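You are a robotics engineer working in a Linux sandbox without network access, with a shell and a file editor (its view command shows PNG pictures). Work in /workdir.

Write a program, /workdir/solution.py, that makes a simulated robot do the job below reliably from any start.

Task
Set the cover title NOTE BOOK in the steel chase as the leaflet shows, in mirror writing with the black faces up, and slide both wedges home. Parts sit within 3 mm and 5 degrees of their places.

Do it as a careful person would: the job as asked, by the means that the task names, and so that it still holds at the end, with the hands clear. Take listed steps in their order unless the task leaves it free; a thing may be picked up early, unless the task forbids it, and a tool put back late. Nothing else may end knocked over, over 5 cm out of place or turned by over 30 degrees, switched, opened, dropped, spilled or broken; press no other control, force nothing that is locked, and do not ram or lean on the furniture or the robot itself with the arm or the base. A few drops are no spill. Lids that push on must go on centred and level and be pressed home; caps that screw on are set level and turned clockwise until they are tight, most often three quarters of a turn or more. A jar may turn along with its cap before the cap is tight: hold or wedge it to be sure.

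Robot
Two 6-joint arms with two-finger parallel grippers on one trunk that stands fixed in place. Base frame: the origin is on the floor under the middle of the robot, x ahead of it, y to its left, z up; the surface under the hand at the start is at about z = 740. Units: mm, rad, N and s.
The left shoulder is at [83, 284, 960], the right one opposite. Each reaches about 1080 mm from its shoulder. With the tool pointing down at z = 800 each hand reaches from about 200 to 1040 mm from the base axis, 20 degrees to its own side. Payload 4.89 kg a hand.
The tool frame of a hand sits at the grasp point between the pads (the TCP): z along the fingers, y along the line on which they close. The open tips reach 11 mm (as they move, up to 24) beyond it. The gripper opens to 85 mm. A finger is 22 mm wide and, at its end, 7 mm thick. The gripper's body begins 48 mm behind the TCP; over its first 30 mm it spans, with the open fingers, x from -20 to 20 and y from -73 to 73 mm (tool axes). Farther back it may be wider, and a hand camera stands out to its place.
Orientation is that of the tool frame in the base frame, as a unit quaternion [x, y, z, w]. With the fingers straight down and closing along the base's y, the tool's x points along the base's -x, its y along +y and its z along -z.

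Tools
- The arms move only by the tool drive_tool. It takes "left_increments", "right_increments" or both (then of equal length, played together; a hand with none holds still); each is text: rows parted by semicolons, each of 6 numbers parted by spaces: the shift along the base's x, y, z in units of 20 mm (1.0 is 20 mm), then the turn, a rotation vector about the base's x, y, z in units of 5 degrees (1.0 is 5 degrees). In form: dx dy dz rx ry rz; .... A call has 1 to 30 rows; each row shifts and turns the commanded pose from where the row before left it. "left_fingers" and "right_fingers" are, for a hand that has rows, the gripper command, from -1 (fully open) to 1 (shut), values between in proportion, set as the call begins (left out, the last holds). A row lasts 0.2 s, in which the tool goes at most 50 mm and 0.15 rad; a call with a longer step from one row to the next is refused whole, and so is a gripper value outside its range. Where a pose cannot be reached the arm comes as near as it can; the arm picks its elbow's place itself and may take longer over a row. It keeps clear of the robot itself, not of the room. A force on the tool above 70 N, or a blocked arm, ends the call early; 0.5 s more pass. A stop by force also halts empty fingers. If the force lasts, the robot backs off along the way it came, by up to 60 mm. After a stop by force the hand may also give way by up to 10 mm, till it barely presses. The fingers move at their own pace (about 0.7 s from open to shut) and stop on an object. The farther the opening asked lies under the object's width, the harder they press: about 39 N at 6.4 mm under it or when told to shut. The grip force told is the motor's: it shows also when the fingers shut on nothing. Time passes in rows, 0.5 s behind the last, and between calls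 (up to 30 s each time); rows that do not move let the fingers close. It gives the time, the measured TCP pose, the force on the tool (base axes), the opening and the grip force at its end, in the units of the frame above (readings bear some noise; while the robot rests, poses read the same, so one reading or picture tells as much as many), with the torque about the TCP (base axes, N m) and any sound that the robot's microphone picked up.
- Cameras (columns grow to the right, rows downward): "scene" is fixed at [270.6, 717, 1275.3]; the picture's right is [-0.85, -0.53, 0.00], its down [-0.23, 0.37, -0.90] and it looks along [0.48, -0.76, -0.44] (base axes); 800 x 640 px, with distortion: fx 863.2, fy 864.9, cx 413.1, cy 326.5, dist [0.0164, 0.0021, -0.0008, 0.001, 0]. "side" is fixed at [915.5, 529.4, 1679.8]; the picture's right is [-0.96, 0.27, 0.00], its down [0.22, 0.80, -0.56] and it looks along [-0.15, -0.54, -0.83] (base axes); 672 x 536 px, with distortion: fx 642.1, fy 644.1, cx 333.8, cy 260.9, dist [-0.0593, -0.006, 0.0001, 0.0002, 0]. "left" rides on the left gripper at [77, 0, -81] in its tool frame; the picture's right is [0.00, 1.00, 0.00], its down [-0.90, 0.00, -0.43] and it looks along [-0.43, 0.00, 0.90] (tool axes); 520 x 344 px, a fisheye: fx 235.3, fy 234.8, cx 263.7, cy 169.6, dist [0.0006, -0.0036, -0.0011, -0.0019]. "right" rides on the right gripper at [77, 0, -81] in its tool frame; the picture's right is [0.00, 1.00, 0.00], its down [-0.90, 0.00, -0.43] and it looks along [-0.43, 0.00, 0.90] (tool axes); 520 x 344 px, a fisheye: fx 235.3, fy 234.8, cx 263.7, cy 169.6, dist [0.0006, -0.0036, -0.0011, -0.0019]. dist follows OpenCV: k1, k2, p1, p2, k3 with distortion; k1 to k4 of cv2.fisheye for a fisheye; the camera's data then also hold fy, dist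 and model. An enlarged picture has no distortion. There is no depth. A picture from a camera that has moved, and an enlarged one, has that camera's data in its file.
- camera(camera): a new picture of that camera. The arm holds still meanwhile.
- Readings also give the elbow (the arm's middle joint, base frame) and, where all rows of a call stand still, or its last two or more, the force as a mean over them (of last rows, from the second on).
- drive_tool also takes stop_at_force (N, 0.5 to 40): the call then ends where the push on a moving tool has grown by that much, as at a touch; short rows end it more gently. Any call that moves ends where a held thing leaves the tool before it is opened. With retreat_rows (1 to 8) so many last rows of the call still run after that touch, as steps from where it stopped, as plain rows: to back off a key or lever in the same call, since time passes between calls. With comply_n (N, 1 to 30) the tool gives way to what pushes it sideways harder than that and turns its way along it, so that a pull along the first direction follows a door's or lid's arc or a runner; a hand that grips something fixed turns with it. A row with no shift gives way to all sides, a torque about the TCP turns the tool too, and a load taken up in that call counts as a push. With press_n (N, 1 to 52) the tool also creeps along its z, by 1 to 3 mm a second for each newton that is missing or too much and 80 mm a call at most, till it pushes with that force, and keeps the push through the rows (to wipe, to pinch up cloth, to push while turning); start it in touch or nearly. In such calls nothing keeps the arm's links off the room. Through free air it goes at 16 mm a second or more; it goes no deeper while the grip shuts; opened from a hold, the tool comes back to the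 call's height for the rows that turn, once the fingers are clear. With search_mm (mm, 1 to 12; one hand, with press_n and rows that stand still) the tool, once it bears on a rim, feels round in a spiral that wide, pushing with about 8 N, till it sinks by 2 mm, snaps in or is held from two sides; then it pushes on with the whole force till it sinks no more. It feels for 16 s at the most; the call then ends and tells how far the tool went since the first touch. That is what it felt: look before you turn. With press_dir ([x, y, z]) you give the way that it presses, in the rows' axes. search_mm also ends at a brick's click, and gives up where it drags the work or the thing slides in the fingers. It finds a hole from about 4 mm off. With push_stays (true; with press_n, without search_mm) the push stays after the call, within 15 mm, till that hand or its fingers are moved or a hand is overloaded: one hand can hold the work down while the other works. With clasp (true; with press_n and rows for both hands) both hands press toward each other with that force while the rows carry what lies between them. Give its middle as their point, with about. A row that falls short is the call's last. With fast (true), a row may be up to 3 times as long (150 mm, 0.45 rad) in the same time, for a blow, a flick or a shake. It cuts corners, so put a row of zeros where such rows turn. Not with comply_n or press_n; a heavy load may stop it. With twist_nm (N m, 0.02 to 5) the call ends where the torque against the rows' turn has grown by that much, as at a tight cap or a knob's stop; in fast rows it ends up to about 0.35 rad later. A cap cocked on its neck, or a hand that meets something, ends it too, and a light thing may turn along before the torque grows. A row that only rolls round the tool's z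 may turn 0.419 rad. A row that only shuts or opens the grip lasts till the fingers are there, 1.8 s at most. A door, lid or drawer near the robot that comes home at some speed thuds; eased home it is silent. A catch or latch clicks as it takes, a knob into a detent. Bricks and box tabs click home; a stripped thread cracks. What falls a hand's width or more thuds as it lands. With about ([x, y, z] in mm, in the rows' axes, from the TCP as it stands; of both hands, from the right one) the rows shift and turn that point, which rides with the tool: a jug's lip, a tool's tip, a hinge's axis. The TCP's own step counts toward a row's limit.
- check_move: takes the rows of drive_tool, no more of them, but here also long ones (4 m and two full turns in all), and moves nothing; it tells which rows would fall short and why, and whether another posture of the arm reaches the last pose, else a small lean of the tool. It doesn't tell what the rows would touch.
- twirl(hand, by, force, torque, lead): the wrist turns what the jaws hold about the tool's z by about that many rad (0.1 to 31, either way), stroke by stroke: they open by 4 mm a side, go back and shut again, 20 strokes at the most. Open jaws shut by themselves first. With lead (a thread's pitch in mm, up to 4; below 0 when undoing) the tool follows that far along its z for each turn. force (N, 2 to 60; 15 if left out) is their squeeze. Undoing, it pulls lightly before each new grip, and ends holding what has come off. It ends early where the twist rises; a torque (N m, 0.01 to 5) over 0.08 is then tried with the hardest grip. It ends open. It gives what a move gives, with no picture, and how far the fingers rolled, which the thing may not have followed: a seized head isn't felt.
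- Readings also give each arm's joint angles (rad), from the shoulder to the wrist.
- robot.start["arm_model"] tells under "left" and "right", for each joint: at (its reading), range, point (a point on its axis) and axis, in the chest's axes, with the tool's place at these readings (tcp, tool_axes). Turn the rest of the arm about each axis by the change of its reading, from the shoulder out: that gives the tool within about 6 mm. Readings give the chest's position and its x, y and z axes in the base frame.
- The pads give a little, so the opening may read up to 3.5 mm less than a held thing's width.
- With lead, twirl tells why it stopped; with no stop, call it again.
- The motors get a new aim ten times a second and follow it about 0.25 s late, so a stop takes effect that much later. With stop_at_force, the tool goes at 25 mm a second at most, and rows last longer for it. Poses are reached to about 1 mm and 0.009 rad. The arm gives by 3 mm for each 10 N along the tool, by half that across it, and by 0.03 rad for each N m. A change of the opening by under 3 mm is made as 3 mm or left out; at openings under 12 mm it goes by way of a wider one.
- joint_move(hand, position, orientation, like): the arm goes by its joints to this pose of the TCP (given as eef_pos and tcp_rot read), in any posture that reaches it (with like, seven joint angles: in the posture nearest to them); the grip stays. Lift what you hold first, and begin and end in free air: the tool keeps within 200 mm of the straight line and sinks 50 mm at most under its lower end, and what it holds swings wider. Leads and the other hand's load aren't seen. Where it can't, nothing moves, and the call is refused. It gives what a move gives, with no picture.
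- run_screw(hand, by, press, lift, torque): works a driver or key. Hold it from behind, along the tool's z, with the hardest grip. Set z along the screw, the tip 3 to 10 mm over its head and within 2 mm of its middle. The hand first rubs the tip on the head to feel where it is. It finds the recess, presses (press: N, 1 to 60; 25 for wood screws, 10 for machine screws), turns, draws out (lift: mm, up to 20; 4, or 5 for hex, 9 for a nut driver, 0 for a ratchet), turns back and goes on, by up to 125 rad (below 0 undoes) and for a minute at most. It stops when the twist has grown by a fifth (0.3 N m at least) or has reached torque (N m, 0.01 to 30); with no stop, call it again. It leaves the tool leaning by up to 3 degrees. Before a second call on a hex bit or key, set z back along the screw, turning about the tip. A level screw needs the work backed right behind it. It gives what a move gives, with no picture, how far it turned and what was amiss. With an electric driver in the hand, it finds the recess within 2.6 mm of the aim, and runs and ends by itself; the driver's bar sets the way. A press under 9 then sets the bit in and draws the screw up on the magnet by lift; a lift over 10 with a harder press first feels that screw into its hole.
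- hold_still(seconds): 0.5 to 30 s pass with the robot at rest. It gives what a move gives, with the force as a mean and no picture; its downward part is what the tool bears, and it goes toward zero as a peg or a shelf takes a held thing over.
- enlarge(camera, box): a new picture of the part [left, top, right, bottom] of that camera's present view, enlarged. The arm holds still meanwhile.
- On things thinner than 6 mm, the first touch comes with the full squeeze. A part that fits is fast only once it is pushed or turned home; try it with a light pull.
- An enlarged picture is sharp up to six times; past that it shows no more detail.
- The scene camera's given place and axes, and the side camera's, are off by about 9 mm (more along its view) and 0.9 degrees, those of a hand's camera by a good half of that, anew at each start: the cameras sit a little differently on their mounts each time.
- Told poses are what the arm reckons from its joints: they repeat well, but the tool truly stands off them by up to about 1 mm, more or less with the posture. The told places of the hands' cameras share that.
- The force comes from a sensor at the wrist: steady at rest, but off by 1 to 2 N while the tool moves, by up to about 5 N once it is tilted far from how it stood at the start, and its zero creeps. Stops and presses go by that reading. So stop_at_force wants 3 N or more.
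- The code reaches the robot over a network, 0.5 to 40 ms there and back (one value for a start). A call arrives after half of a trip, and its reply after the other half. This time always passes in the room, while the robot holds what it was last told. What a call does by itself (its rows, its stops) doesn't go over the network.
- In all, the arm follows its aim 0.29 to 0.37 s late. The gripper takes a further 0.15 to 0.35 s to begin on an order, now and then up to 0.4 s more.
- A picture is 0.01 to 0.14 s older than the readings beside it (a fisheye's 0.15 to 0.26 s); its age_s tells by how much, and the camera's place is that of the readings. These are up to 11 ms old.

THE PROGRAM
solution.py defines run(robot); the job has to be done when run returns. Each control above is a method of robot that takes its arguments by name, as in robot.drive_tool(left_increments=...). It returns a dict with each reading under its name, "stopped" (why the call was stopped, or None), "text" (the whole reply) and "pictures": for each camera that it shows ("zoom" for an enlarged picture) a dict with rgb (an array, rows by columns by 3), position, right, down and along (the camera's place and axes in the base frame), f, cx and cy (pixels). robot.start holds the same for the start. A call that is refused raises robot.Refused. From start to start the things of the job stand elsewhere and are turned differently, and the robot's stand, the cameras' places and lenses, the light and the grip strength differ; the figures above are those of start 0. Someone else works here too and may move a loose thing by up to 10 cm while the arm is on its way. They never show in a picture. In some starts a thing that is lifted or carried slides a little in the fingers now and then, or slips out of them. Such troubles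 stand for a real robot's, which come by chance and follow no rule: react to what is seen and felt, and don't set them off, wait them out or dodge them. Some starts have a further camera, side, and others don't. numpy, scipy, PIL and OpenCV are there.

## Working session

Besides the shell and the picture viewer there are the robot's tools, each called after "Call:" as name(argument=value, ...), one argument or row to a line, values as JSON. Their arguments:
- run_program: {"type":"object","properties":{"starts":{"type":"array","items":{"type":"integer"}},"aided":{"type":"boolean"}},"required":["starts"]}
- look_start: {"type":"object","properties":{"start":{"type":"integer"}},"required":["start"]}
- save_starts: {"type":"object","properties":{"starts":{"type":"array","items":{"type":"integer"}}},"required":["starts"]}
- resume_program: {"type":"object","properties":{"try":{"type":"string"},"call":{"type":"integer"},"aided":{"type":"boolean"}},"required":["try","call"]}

Start 0 reads:
time: 0.0
left_eef_pos: [690.3, 390.2, 1002.5]
left_tcp_rot: [0.0, 1.0, 0.0, 0.0]
left_wrist_force: [0.0, 0.0, 0.0]
left_torque: [0.0, 0.0, 0.0]
left_opening: 85.2
left_finger_force: 0.0
left_joint angles: [-0.166, 0.34, 0.0, 1.531, 1.873, 1.571, -0.166]
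left_elbow: [201.0, 437.0, 1361.1]
right_eef_pos: [648.5, -159.2, 1041.6]
right_tcp_rot: [-0.004, 1.0, -0.001, 0.0]
right_wrist_force: [0.0, 0.0, 0.0]
right_torque: [0.0, 0.0, 0.0]
right_opening: 85.2
right_finger_force: 0.1
right_joint angles: [0.208, 0.349, 0.0, 1.417, 1.766, 1.573, 0.201]
right_elbow: [200.1, -382.8, 1358.8]
chest position: [0.1, -0.0, 960.0]
chest axes: [[1.0, 0.0, 0.0], [0.0, 1.0, 0.0], [0.0, 0.0, 1.0]]
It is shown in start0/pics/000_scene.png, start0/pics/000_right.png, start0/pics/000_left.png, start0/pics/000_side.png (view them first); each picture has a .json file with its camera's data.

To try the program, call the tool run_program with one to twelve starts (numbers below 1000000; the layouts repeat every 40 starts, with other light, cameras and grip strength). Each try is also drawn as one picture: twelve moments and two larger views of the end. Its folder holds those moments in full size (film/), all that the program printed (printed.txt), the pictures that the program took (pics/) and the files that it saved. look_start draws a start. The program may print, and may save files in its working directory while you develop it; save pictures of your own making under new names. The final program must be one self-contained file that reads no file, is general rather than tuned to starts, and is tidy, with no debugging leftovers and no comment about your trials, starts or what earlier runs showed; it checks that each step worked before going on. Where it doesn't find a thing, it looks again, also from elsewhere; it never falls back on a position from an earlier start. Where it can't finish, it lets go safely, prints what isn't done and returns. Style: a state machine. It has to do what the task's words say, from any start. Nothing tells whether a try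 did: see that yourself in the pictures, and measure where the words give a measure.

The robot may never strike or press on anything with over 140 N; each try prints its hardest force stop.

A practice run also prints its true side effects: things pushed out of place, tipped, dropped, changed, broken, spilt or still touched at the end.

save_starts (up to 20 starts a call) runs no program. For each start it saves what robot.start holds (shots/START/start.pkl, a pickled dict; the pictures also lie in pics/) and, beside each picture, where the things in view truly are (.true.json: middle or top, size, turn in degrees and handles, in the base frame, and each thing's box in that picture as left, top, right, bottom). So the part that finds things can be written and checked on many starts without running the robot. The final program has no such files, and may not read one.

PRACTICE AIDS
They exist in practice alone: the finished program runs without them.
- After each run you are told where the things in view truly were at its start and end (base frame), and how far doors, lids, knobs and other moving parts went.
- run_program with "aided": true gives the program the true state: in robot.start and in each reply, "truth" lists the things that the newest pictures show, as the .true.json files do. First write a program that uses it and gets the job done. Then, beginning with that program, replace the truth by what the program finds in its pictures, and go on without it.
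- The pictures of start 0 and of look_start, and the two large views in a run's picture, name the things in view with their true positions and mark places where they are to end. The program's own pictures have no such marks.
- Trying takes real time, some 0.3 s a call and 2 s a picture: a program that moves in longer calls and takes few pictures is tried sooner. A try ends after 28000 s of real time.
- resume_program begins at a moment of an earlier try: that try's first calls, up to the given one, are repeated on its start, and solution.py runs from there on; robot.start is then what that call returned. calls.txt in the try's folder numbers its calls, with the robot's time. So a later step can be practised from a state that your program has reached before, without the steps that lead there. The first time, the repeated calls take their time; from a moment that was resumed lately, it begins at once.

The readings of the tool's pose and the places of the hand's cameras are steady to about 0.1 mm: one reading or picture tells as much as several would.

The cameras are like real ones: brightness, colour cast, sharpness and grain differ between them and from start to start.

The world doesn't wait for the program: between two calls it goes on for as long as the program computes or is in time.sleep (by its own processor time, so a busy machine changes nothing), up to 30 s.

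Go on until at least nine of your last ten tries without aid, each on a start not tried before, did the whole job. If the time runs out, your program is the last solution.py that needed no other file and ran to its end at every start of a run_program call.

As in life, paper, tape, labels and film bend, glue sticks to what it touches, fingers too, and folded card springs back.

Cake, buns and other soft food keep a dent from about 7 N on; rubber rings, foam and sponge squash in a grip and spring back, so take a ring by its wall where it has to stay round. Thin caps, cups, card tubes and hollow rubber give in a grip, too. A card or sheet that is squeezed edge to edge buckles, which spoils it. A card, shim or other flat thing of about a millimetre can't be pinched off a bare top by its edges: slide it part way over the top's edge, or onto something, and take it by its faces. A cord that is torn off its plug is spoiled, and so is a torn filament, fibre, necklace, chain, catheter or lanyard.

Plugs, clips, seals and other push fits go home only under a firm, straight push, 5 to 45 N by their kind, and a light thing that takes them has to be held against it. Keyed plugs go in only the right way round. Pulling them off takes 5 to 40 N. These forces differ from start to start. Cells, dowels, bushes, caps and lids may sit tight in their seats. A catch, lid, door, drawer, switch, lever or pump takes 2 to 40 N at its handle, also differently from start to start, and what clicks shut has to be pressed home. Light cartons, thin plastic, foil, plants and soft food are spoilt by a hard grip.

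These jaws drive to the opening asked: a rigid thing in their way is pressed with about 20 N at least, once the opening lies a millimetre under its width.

```bash
cd /workdir; ls -laR . | head -60; cat start0/pics/*.json; nproc; free -g; python3 -c "import cv2, scipy, numpy; print(cv2.__version__, scipy.__version__, numpy.__version__)"
```

```text
.:
total 16
drwxr-xr-x  4 agent agent 4096 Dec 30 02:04 .
drwxr-xr-x 22 root  root  4096 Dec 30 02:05 ..
drwxr-xr-x  2 agent agent 4096 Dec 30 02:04 pics
drwxr-xr-x  3 agent agent 4096 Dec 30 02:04 start0

./pics:
total 8
drwxr-xr-x 2 agent agent 4096 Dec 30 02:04 .
drwxr-xr-x 4 agent agent 4096 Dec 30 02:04 ..

./start0:
total 12
drwxr-xr-x 3 agent agent 4096 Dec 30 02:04 .
drwxr-xr-x 4 agent agent 4096 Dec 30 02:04 ..
drwxr-xr-x 2 agent agent 4096 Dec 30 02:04 pics

./start0/pics:
total 1660
drwxr-xr-x 2 agent agent   4096 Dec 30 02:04 .
drwxr-xr-x 3 agent agent   4096 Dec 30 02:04 ..
-rw-r--r-- 1 agent agent    264 Jan  1  1970 000_left.json
-rw-r--r-- 1 agent agent 298001 Jan  1  1970 000_left.png
-rw-r--r-- 1 agent agent    266 Jan  1  1970 000_right.json
-rw-r--r-- 1 agent agent 227502 Jan  1  1970 000_right.png
-rw-r--r-- 1 agent agent    274 Jan  1  1970 000_scene.json
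-rw-r--r-- 1 agent agent 674875 Jan  1  1970 000_scene.png
-rw-r--r-- 1 agent agent    273 Jan  1  1970 000_side.json
-rw-r--r-- 1 agent agent 467619 Jan  1  1970 000_side.png
{"position": [613.6, 390.0, 1083.5], "right": [-0.002, 1.0, -0.001], "down": [0.9028, 0.0023, 0.43], "along": [0.43, -0.0, -0.9028], "f": 235.3, "cx": 263.7, "cy": 169.6, "fy": 234.8, "dist": [0.0006, -0.0036, -0.0011, -0.0019], "model": "fisheye", "age_s": 0.242}{"position": [571.6, -159.7, 1123.4], "right": [-0.01, 1.0, -0.0033], "down": [0.9028, 0.0104, 0.43], "along": [0.43, 0.0013, -0.9028], "f": 235.3, "cx": 263.7, "cy": 169.6, "fy": 234.8, "dist": [0.0006, -0.0036, -0.0011, -0.0019], "model": "fisheye", "age_s": 0.18}{"position": [270.6, 717.0, 1275.3], "right": [-0.8471, -0.5314, 0.0], "down": [-0.2323, 0.3703, -0.8994], "along": [0.4779, -0.7619, -0.4372], "f": 863.2, "cx": 413.1, "cy": 326.5, "fy": 864.9, "dist": [0.0164, 0.0021, -0.0008, 0.001, 0], "model": "radial", "age_s": 0.051}{"position": [915.5, 529.4, 1679.8], "right": [-0.9639, 0.2663, 0.0], "down": [0.2214, 0.8014, -0.5556], "along": [-0.148, -0.5356, -0.8314], "f": 642.1, "cx": 333.8, "cy": 260.9, "fy": 644.1, "dist": [-0.0593, -0.006, 0.0001, 0.0002, 0], "model": "radial", "age_s": 0.022}2
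               total        used        free      shared  buff/cache   available
Mem:               3           0           3           0           0           3
Swap:              0           0           0
4.12.0 1.16.1 2.3.5
```

View /workdir/start0/pics/000_scene.png

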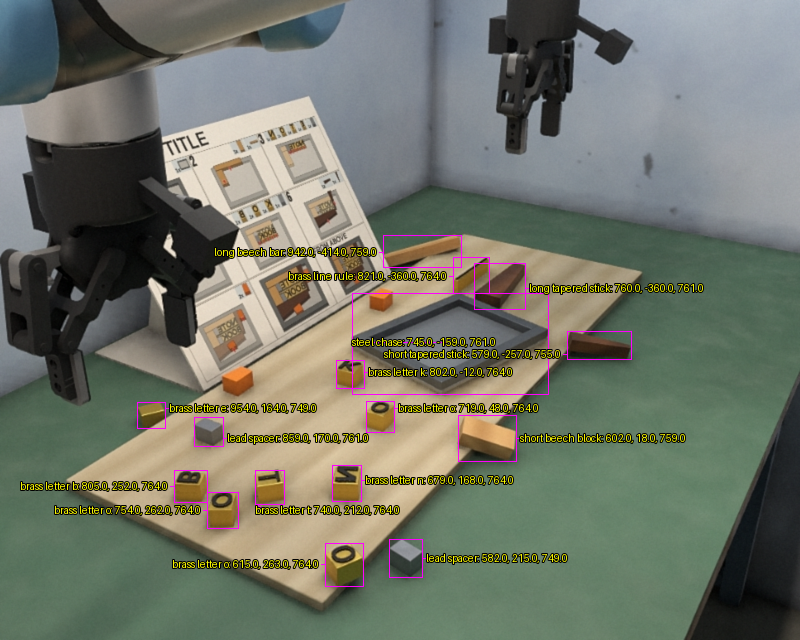

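View /workdir/start0/pics/000_right.png

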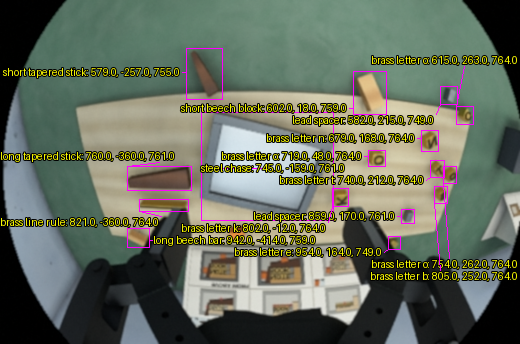

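View /workdir/start0/pics/000_left.png

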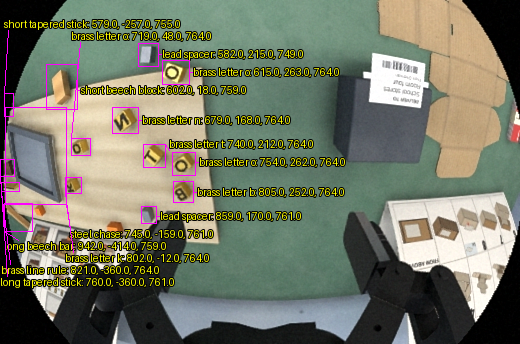

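View /workdir/start0/pics/000_side.png

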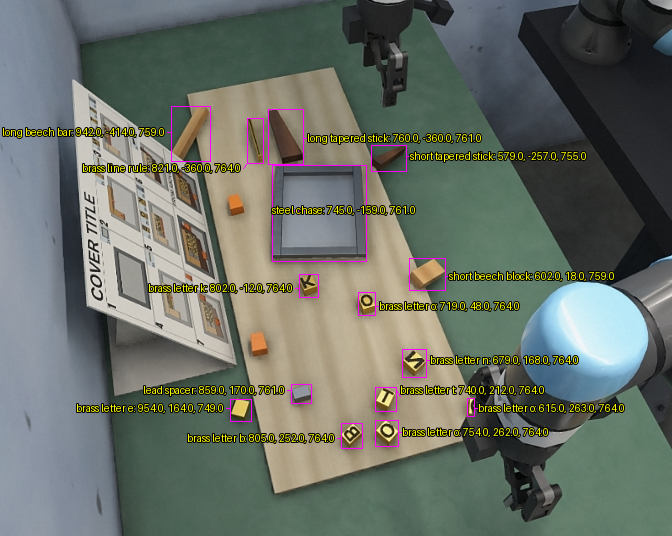

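Call:
save_starts(
  starts=[0,1,2,3,4,5,6,7,8,9,10,11,12,13,14,15,16,17,18,19],
)

```text
shots/0: start.pkl, pics/000_scene.true.json, pics/000_right.true.json, pics/000_left.true.json, pics/000_side.true.json
shots/1: start.pkl, pics/000_scene.true.json, pics/000_right.true.json, pics/000_left.true.json, pics/000_side.true.json
shots/2: start.pkl, pics/000_scene.true.json, pics/000_right.true.json, pics/000_left.true.json, pics/000_side.true.json
shots/3: start.pkl, pics/000_scene.true.json, pics/000_right.true.json, pics/000_left.true.json, pics/000_side.true.json
shots/4: start.pkl, pics/000_scene.true.json, pics/000_right.true.json, pics/000_left.true.json, pics/000_side.true.json
shots/5: start.pkl, pics/000_scene.true.json, pics/000_right.true.json, pics/000_left.true.json, pics/000_side.true.json
shots/6: start.pkl, pics/000_scene.true.json, pics/000_right.true.json, pics/000_left.true.json, pics/000_side.true.json
shots/7: start.pkl, pics/000_scene.true.json, pics/000_right.true.json, pics/000_left.true.json, pics/000_side.true.json
shots/8: start.pkl, pics/000_scene.true.json, pics/000_right.true.json, pics/000_left.true.json, pics/000_side.true.json
shots/9: start.pkl, pics/000_scene.true.json, pics/000_right.true.json, pics/000_left.true.json, pics/000_side.true.json
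shots/10: start.pkl, pics/000_scene.true.json, pics/000_right.true.json, pics/000_left.true.json, pics/000_side.true.json
shots/11: start.pkl, pics/000_scene.true.json, pics/000_right.true.json, pics/000_left.true.json, pics/000_side.true.json
shots/12: start.pkl, pics/000_scene.true.json, pics/000_right.true.json, pics/000_left.true.json, pics/000_side.true.json
shots/13: start.pkl, pics/000_scene.true.json, pics/000_right.true.json, pics/000_left.true.json, pics/000_side.true.json
shots/14: start.pkl, pics/000_scene.true.json, pics/000_right.true.json, pics/000_left.true.json, pics/000_side.true.json
shots/15: start.pkl, pics/000_scene.true.json, pics/000_right.true.json, pics/000_left.true.json, pics/000_side.true.json
shots/16: start.pkl, pics/000_scene.true.json, pics/000_right.true.json, pics/000_left.true.json, pics/000_side.true.json
shots/17: start.pkl, pics/000_scene.true.json, pics/000_right.true.json, pics/000_left.true.json, pics/000_side.true.json
shots/18: start.pkl, pics/000_scene.true.json, pics/000_right.true.json, pics/000_left.true.json, pics/000_side.true.json
shots/19: start.pkl, pics/000_scene.true.json, pics/000_right.true.json, pics/000_left.true.json, pics/000_side.true.json
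```

Call:
save_starts(
  starts=[20,21,22,23,24,25,26,27,28,29,30,31,32,33,34,35,36,37,38,39],
)

```text
shots/20: start.pkl, pics/000_scene.true.json, pics/000_right.true.json, pics/000_left.true.json, pics/000_side.true.json
shots/21: start.pkl, pics/000_scene.true.json, pics/000_right.true.json, pics/000_left.true.json, pics/000_side.true.json
shots/22: start.pkl, pics/000_scene.true.json, pics/000_right.true.json, pics/000_left.true.json, pics/000_side.true.json
shots/23: start.pkl, pics/000_scene.true.json, pics/000_right.true.json, pics/000_left.true.json, pics/000_side.true.json
shots/24: start.pkl, pics/000_scene.true.json, pics/000_right.true.json, pics/000_left.true.json, pics/000_side.true.json
shots/25: start.pkl, pics/000_scene.true.json, pics/000_right.true.json, pics/000_left.true.json, pics/000_side.true.json
shots/26: start.pkl, pics/000_scene.true.json, pics/000_right.true.json, pics/000_left.true.json, pics/000_side.true.json
shots/27: start.pkl, pics/000_scene.true.json, pics/000_right.true.json, pics/000_left.true.json, pics/000_side.true.json
shots/28: start.pkl, pics/000_scene.true.json, pics/000_right.true.json, pics/000_left.true.json, pics/000_side.true.json
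shots/29: start.pkl, pics/000_scene.true.json, pics/000_right.true.json, pics/000_left.true.json, pics/000_side.true.json
shots/30: start.pkl, pics/000_scene.true.json, pics/000_right.true.json, pics/000_left.true.json, pics/000_side.true.json
shots/31: start.pkl, pics/000_scene.true.json, pics/000_right.true.json, pics/000_left.true.json, pics/000_side.true.json
shots/32: start.pkl, pics/000_scene.true.json, pics/000_right.true.json, pics/000_left.true.json, pics/000_side.true.json
shots/33: start.pkl, pics/000_scene.true.json, pics/000_right.true.json, pics/000_left.true.json, pics/000_side.true.json
shots/34: start.pkl, pics/000_scene.true.json, pics/000_right.true.json, pics/000_left.true.json, pics/000_side.true.json
shots/35: start.pkl, pics/000_scene.true.json, pics/000_right.true.json, pics/000_left.true.json, pics/000_side.true.json
shots/36: start.pkl, pics/000_scene.true.json, pics/000_right.true.json, pics/000_left.true.json, pics/000_side.true.json
shots/37: start.pkl, pics/000_scene.true.json, pics/000_right.true.json, pics/000_left.true.json, pics/000_side.true.json
shots/38: start.pkl, pics/000_scene.true.json, pics/000_right.true.json, pics/000_left.true.json, pics/000_side.true.json
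shots/39: start.pkl, pics/000_scene.true.json, pics/000_right.true.json, pics/000_left.true.json, pics/000_side.true.json
```

```bash
cd /workdir; ls shots/0 shots/0/pics; cat shots/0/pics/000_side.true.json; echo; python3 -c "
import pickle
s=pickle.load(open('shots/0/start.pkl','rb'))
for k,v in s.items():
    if k=='pictures':
        for c,p in v.items(): print(c,{a:(b.shape if a=='rgb' else b) for a,b in p.items()})
    else: print(k,v)
"
```

```text
shots/0:
pics
start.pkl

shots/0/pics:
000_left.json
000_left.png
000_left.true.json
000_right.json
000_right.png
000_right.true.json
000_scene.json
000_scene.png
000_scene.true.json
000_side.json
000_side.png
000_side.true.json
{"time_s": 0.0, "things": [{"name": "steel chase", "centre": [745.0, -159.0, 761.0], "size": [202.0, 162.0, 19.0], "yaw": 76.0, "tilt": 0, "foot_top_z": [752.0, 771.0], "box": [272, 165, 366, 261]}, {"name": "long beech bar", "centre": [942.0, -414.0, 759.0], "size": [133.0, 20.0, 18.0], "yaw": -126.0, "tilt": 12, "foot_top_z": [740.0, 778.0], "box": [171, 106, 210, 161]}, {"name": "short beech block", "centre": [602.0, 18.0, 759.0], "size": [30.0, 58.0, 18.0], "yaw": 113.0, "tilt": 19, "foot_top_z": [740.0, 777.0], "box": [409, 258, 445, 290]}, {"name": "lead spacer", "centre": [582.0, 215.0, 749.0], "size": [17.0, 25.0, 19.0], "yaw": 80.0, "tilt": 0, "foot_top_z": [740.0, 759.0]}, {"name": "brass letter e", "centre": [954.0, 164.0, 749.0], "size": [18.0, 25.0, 23.0], "yaw": -64.0, "tilt": 90, "foot_top_z": [740.0, 757.0], "box": [230, 399, 251, 421]}, {"name": "brass letter t", "centre": [740.0, 212.0, 764.0], "size": [20.0, 25.0, 23.0], "yaw": 137.0, "tilt": 0, "foot_top_z": [752.0, 775.0], "box": [375, 387, 396, 411]}, {"name": "brass letter o", "centre": [754.0, 262.0, 764.0], "size": [22.0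, 25.0, 23.0], "yaw": 32.0, "tilt": 0, "foot_top_z": [752.0, 775.0], "box": [375, 420, 398, 446]}, {"name": "brass letter n", "centre": [679.0, 168.0, 764.0], "size": [26.0, 25.0, 23.0], "yaw": 118.0, "tilt": 0, "foot_top_z": [752.0, 775.0], "box": [402, 349, 426, 377]}, {"name": "lead spacer", "centre": [859.0, 170.0, 761.0], "size": [17.0, 25.0, 19.0], "yaw": -90.0, "tilt": 0, "foot_top_z": [752.0, 771.0], "box": [291, 384, 311, 403]}, {"name": "brass letter k", "centre": [802.0, -12.0, 764.0], "size": [24.0, 25.0, 23.0], "yaw": 8.0, "tilt": 0, "foot_top_z": [752.0, 775.0], "box": [299, 274, 318, 297]}, {"name": "brass letter o", "centre": [719.0, 48.0, 764.0], "size": [22.0, 25.0, 23.0], "yaw": -177.0, "tilt": 0, "foot_top_z": [752.0, 775.0], "box": [358, 292, 375, 315]}, {"name": "brass letter o", "centre": [615.0, 263.0, 764.0], "size": [22.0, 25.0, 23.0], "yaw": -25.0, "tilt": 0, "foot_top_z": [752.0, 775.0], "box": [467, 398, 474, 416]}, {"name": "brass letter b", "centre": [805.0, 252.0, 764.0], "size": [19.0, 25.0, 23.0], "yaw": 117.0, "tilt": 0, "foot_top_z": [752.0, 775.0], "box": [341, 423, 362, 448]}, {"name": "brass line rule", "centre": [821.0, -360.0, 764.0], "size": [101.0, 8.0, 23.0], "yaw": -90.0, "tilt": 0, "foot_top_z": [752.0, 775.0], "box": [247, 118, 263, 163]}, {"name": "short tapered stick", "centre": [579.0, -257.0, 755.0], "size": [21.0, 78.0, 18.0], "yaw": -60.0, "tilt": 10, "foot_top_z": [740.0, 771.0], "box": [371, 145, 406, 171]}, {"name": "long tapered stick", "centre": [760.0, -360.0, 761.0], "size": [132.0, 41.0, 18.0], "yaw": -90.0, "tilt": 0, "foot_top_z": [752.0, 770.0], "box": [268, 109, 303, 164]}]}
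stopped None
text time: 0.0
left_eef_pos: [690.3, 390.2, 1002.5]
left_tcp_rot: [0.0, 1.0, 0.0, 0.0]
left_wrist_force: [0.0, 0.0, 0.0]
left_torque: [0.0, 0.0, 0.0]
left_opening: 85.2
left_finger_force: 0.0
left_joint angles: [-0.166, 0.34, 0.0, 1.531, 1.873, 1.571, -0.166]
left_elbow: [201.0, 437.0, 1361.1]
right_eef_pos: [648.5, -159.2, 1041.6]
right_tcp_rot: [-0.004, 1.0, -0.001, 0.0]
right_wrist_force: [0.0, 0.0, 0.0]
right_torque: [0.0, 0.0, 0.0]
right_opening: 85.2
right_finger_force: 0.1
right_joint angles: [0.208, 0.349, 0.0, 1.417, 1.766, 1.573, 0.201]
right_elbow: [200.1, -382.8, 1358.8]
chest position: [0.1, -0.0, 960.0]
chest axes: [[1.0, 0.0, 0.0], [0.0, 1.0, 0.0], [0.0, 0.0, 1.0]]
time 0.0
left_eef_pos [690.3, 390.2, 1002.5]
left_tcp_rot [0.0, 1.0, 0.0, 0.0]
left_wrist_force [0.0, 0.0, 0.0]
left_torque [0.0, 0.0, 0.0]
left_opening 85.2
left_finger_force 0.0
left_joint angles [-0.166, 0.34, 0.0, 1.531, 1.873, 1.571, -0.166]
left_elbow [201.0, 437.0, 1361.1]
right_eef_pos [648.5, -159.2, 1041.6]
right_tcp_rot [-0.004, 1.0, -0.001, 0.0]
right_wrist_force [0.0, 0.0, 0.0]
right_torque [0.0, 0.0, 0.0]
right_opening 85.2
right_finger_force 0.1
right_joint angles [0.208, 0.349, 0.0, 1.417, 1.766, 1.573, 0.201]
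right_elbow [200.1, -382.8, 1358.8]
chest position [0.1, -0.0, 960.0]
chest axes [[1.0, 0.0, 0.0], [0.0, 1.0, 0.0], [0.0, 0.0, 1.0]]
scene {'position': array([ 270.6,  717. , 1275.3]), 'right': array([-0.8471, -0.5314,  0.    ]), 'down': array([-0.2323,  0.3703, -0.8994]), 'along': array([ 0.4779, -0.7619, -0.4372]), 'f': 863.2, 'cx': 413.1, 'cy': 326.5, 'fy': 864.9, 'dist': array([ 0.0164,  0.0021, -0.0008,  0.001 ,  0.    ]), 'model': 'radial', 'age_s': 0.051, 'rgb': (640, 800, 3)}
right {'position': array([ 571.6, -159.7, 1123.4]), 'right': array([-0.01  ,  1.    , -0.0033]), 'down': array([0.9028, 0.0104, 0.43  ]), 'along': array([ 0.43  ,  0.0013, -0.9028]), 'f': 235.3, 'cx': 263.7, 'cy': 169.6, 'fy': 234.8, 'dist': array([ 0.0006, -0.0036, -0.0011, -0.0019]), 'model': 'fisheye', 'age_s': 0.18, 'rgb': (344, 520, 3)}
left {'position': array([ 613.6,  390. , 1083.5]), 'right': array([-0.002,  1.   , -0.001]), 'down': array([0.9028, 0.0023, 0.43  ]), 'along': array([ 0.43  , -0.    , -0.9028]), 'f': 235.3, 'cx': 263.7, 'cy': 169.6, 'fy': 234.8, 'dist': array([ 0.0006, -0.0036, -0.0011, -0.0019]), 'model': 'fisheye', 'age_s': 0.242, 'rgb': (344, 520, 3)}
side {'position': array([ 915.5,  529.4, 1679.8]), 'right': array([-0.9639,  0.2663,  0.    ]), 'down': array([ 0.2214,  0.8014, -0.5556]), 'along': array([-0.148 , -0.5356, -0.8314]), 'f': 642.1, 'cx': 333.8, 'cy': 260.9, 'fy': 644.1, 'dist': array([-0.0593, -0.006 ,  0.0001,  0.0002,  0.    ]), 'model': 'radial', 'age_s': 0.022, 'rgb': (536, 672, 3)}
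arm_model {'left': {'at': [-0.16668, 0.34104, 0.0, 1.53048, 1.87221, 1.57097, -0.16633], 'range': [[-2.96706, 2.96706], [-1.65806, 1.95477], [0.0, 0.0], [0.03491, 2.86234], [-1.15192, 4.76475], [-2.96706, 2.96706], [-3.05433, 3.05433]], 'point': [[60.0, 420.0, 0.0], [82.9, 283.9, 0.0], [82.9, 283.9, 0.0], [201.4, 436.7, 400.5], [570.6, 498.8, 284.4], [591.7, 373.5, 284.4], [690.3, 390.1, 184.4]], 'axis': [[0.0, 0.0, -1.0], [-0.1658, 0.9862, 0.0], [0.0, 0.0, 0.0], [-0.1658, 0.9862, 0.0], [0.1658, -0.9862, 0.0], [0.9862, 0.1658, 0.0007], [-0.0006, -0.0003, 1.0]], 'slides': [False, False, False, False, False, False, False], 'tcp': [690.4, 390.2, 42.4], 'tool_axes': [[-1.0, -0.0003, -0.0006], [-0.0003, 1.0, 0.0003], [0.0006, 0.0003, -1.0]]}, 'right': {'at': [0.20839, 0.34819, 0.0, 1.41738, 1.76575, 1.57341, 0.20001], 'range': [[-2.96706, 2.96706], [-1.65806, 1.95477], [0.0, 0.0], [0.03491, 2.86234], [-1.15192, 4.76475], [-2.96706, 2.96706], [-3.05433, 3.05433]], 'point': [[60.0, -420.0, 0.0], [31.5, -285.0, 0.0], [31.5, -285.0, 0.0], [200.5, -383.2, 399.5], [576.7, -303.6, 323.6], [550.5, -179.4, 323.6], [648.4, -158.9, 223.6]], 'axis': [[0.0, 0.0, 1.0], [-0.2068, 0.9784, 0.0], [0.0, 0.0, 0.0], [-0.2068, 0.9784, 0.0], [0.2068, -0.9784, 0.0], [-0.9784, -0.2068, -0.0001], [0.0006, -0.0025, -1.0]], 'slides': [False, False, False, False, False, False, False], 'tcp': [648.5, -159.3, 81.6], 'tool_axes': [[-1.0, -0.0083, -0.0006], [-0.0083, 1.0, -0.0025], [0.0006, -0.0025, -1.0]]}}
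```

```bash
cd /workdir; cat > solution.py <<'EOF'
import numpy as np
def run(robot):
    print([m for m in dir(robot) if not m.startswith('_')])
    r = robot.enlarge(camera="scene", box=[150, 90, 400, 390])
    print(r['text'])
    print({k:(v.shape if k=='rgb' else v) for k,v in r['pictures']['zoom'].items()})
    r = robot.enlarge(camera="side", box=[60, 70, 250, 370])
    # raise right hand and look at leaflet
    r = robot.drive_tool(right_increments=";".join(["0.5 0.5 0 0 -0.6 0"]*10))
    print(r['text'])
    print(r['pictures'].keys())
    r = robot.camera(camera="right")
    r = robot.enlarge(camera="right", box=[160, 80, 360, 260])
    print(r['text'])
    print({k:(v.shape if k=='rgb' else v) for k,v in r['pictures']['zoom'].items()})
EOF
```

```text
(no output)
```

Call:
run_program(
  starts=[0],
  aided=true,
)

```text
start 0: the program ran to its end; ended at 3 s after 5 calls; force stops 0; side effects: none; picture: runs/003_start0/film.png
truly, at the start (base frame, mm): steel chase middle [745.0, -159.0, 761.0], turned 76.0 degrees; long beech bar middle [942.0, -414.0, 759.0], turned -126.0 degrees; short beech block middle [602.0, 18.0, 759.0], turned 113.0 degrees; lead spacer middle [582.0, 215.0, 749.0], turned 80.0 degrees; brass letter e middle [954.0, 164.0, 749.0], turned -64.0 degrees; brass letter t middle [740.0, 212.0, 764.0], turned 137.0 degrees; brass letter o middle [754.0, 262.0, 764.0], turned 32.0 degrees; brass letter n middle [679.0, 168.0, 764.0], turned 118.0 degrees; lead spacer middle [859.0, 170.0, 761.0], turned -90.0 degrees; brass letter k middle [802.0, -12.0, 764.0], turned 8.0 degrees; brass letter o middle [719.0, 48.0, 764.0], turned -177.0 degrees; brass letter o middle [615.0, 263.0, 764.0], turned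 -25.0 degrees; brass letter b middle [805.0, 252.0, 764.0], turned 117.0 degrees; brass line rule middle [821.0, -360.0, 764.0], turned -90.0 degrees; short tapered stick middle [579.0, -257.0, 755.0], turned -60.0 degrees; long tapered stick middle [760.0, -360.0, 761.0], turned -90.0 degrees
truly, at the end (base frame, mm): steel chase middle [745.0, -159.0, 761.0], turned 76.0 degrees; long beech bar middle [942.0, -414.0, 759.0], turned -126.0 degrees; short beech block middle [602.0, 18.0, 759.0], turned 113.0 degrees; lead spacer middle [582.0, 215.0, 749.0], turned 80.0 degrees; brass letter e middle [954.0, 164.0, 749.0], turned -64.0 degrees; brass letter t middle [740.0, 212.0, 764.0], turned 137.0 degrees; brass letter o middle [754.0, 262.0, 764.0], turned 32.0 degrees; brass letter n middle [679.0, 168.0, 764.0], turned 118.0 degrees; lead spacer middle [859.0, 170.0, 761.0], turned -90.0 degrees; brass letter k middle [802.0, -12.0, 764.0], turned 8.0 degrees; brass letter o middle [719.0, 48.0, 764.0], turned -177.0 degrees; brass letter o middle [615.0, 263.0, 764.0], turned -25.0 degrees; brass letter b middle [805.0, 252.0, 764.0], turned 117.0 degrees; brass line rule middle [821.0, -360.0, 764.0], turned -90.0 degrees; short tapered stick middle [579.0, -257.0, 755.0], turned -60.0 degrees; long tapered stick middle [760.0, -360.0, 761.0], turned -90.0 degrees
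['Refused', 'start']
2.14 times; it has an f, cx and cy of its own
{'position': array([ 270.6,  717. , 1275.3]), 'right': array([-0.8471, -0.5314,  0.    ]), 'down': array([-0.2323,  0.3703, -0.8994]), 'along': array([ 0.4779, -0.7619, -0.4372]), 'f': 1847.6, 'cx': 695.3, 'cy': 504.2, 'age_s': 0.024, 'rgb': (640, 800, 3)}
time: 2.7
left_eef_pos: [690.3, 390.2, 1002.5]
left_tcp_rot: [0.0, 1.0, 0.0, 0.0]
left_wrist_force: [0.0, 0.0, 0.3]
left_torque: [0.0, 0.01, 0.01]
left_opening: 85.2
left_finger_force: 0.1
left_joint angles: [-0.166, 0.34, 0.0, 1.531, 1.873, 1.571, -0.166]
left_elbow: [201.0, 437.0, 1361.1]
right_eef_pos: [748.5, -59.6, 1041.9]
right_tcp_rot: [-0.003, 0.966, -0.004, 0.258]
right_wrist_force: [-0.6, -0.4, -0.8]
right_torque: [0.05, -0.14, 0.01]
right_opening: 85.2
right_finger_force: 0.3
right_joint angles: [0.367, 0.494, 0.0, 1.412, 2.398, 1.758, 0.314]
right_elbow: [246.0, -341.0, 1333.8]
right joints allow a turn about the tool's z of: [2.618, -3.316]
chest position: [0.1, -0.0, 960.0]
chest axes: [[1.0, 0.0, 0.0], [0.0, 1.0, 0.0001], [0.0, -0.0001, 1.0]]
dict_keys([])
2.31 times; it has an f, cx and cy of its own
{'position': array([ 641.3,  -59.7, 1074.7]), 'right': array([-0.0053,  0.9999, -0.0105]), 'down': array([0.5685, 0.0117, 0.8225]), 'along': array([ 0.8226, -0.0016, -0.5687]), 'f': 542.6, 'cx': 270.7, 'cy': 258.6, 'age_s': 0.192, 'rgb': (520, 520, 3)}
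```

```bash
cd /workdir; ls -R runs/003_start0; cat runs/003_start0/calls.txt
```

```text
runs/003_start0:
calls.txt
film
film.png
pics
printed.txt
solution.py

runs/003_start0/film:
00_0s.png
01_0s.png
02_0s.png
03_0s.png
04_0s.png
05_0s.png
06_3s.png
07_3s.png
08_3s.png
09_3s.png
10_3s.png
11_3s.png

runs/003_start0/pics:
000_left.json
000_left.png
000_right.json
000_right.png
000_scene.json
000_scene.png
000_side.json
000_side.png
001_zoom.json
001_zoom.png
002_zoom.json
002_zoom.png
004_right.json
004_right.png
005_zoom.json
005_zoom.png
1 0.0 s enlarge
2 0.1 s enlarge
3 2.7 s drive_tool
4 2.7 s camera
5 2.7 s enlarge
```

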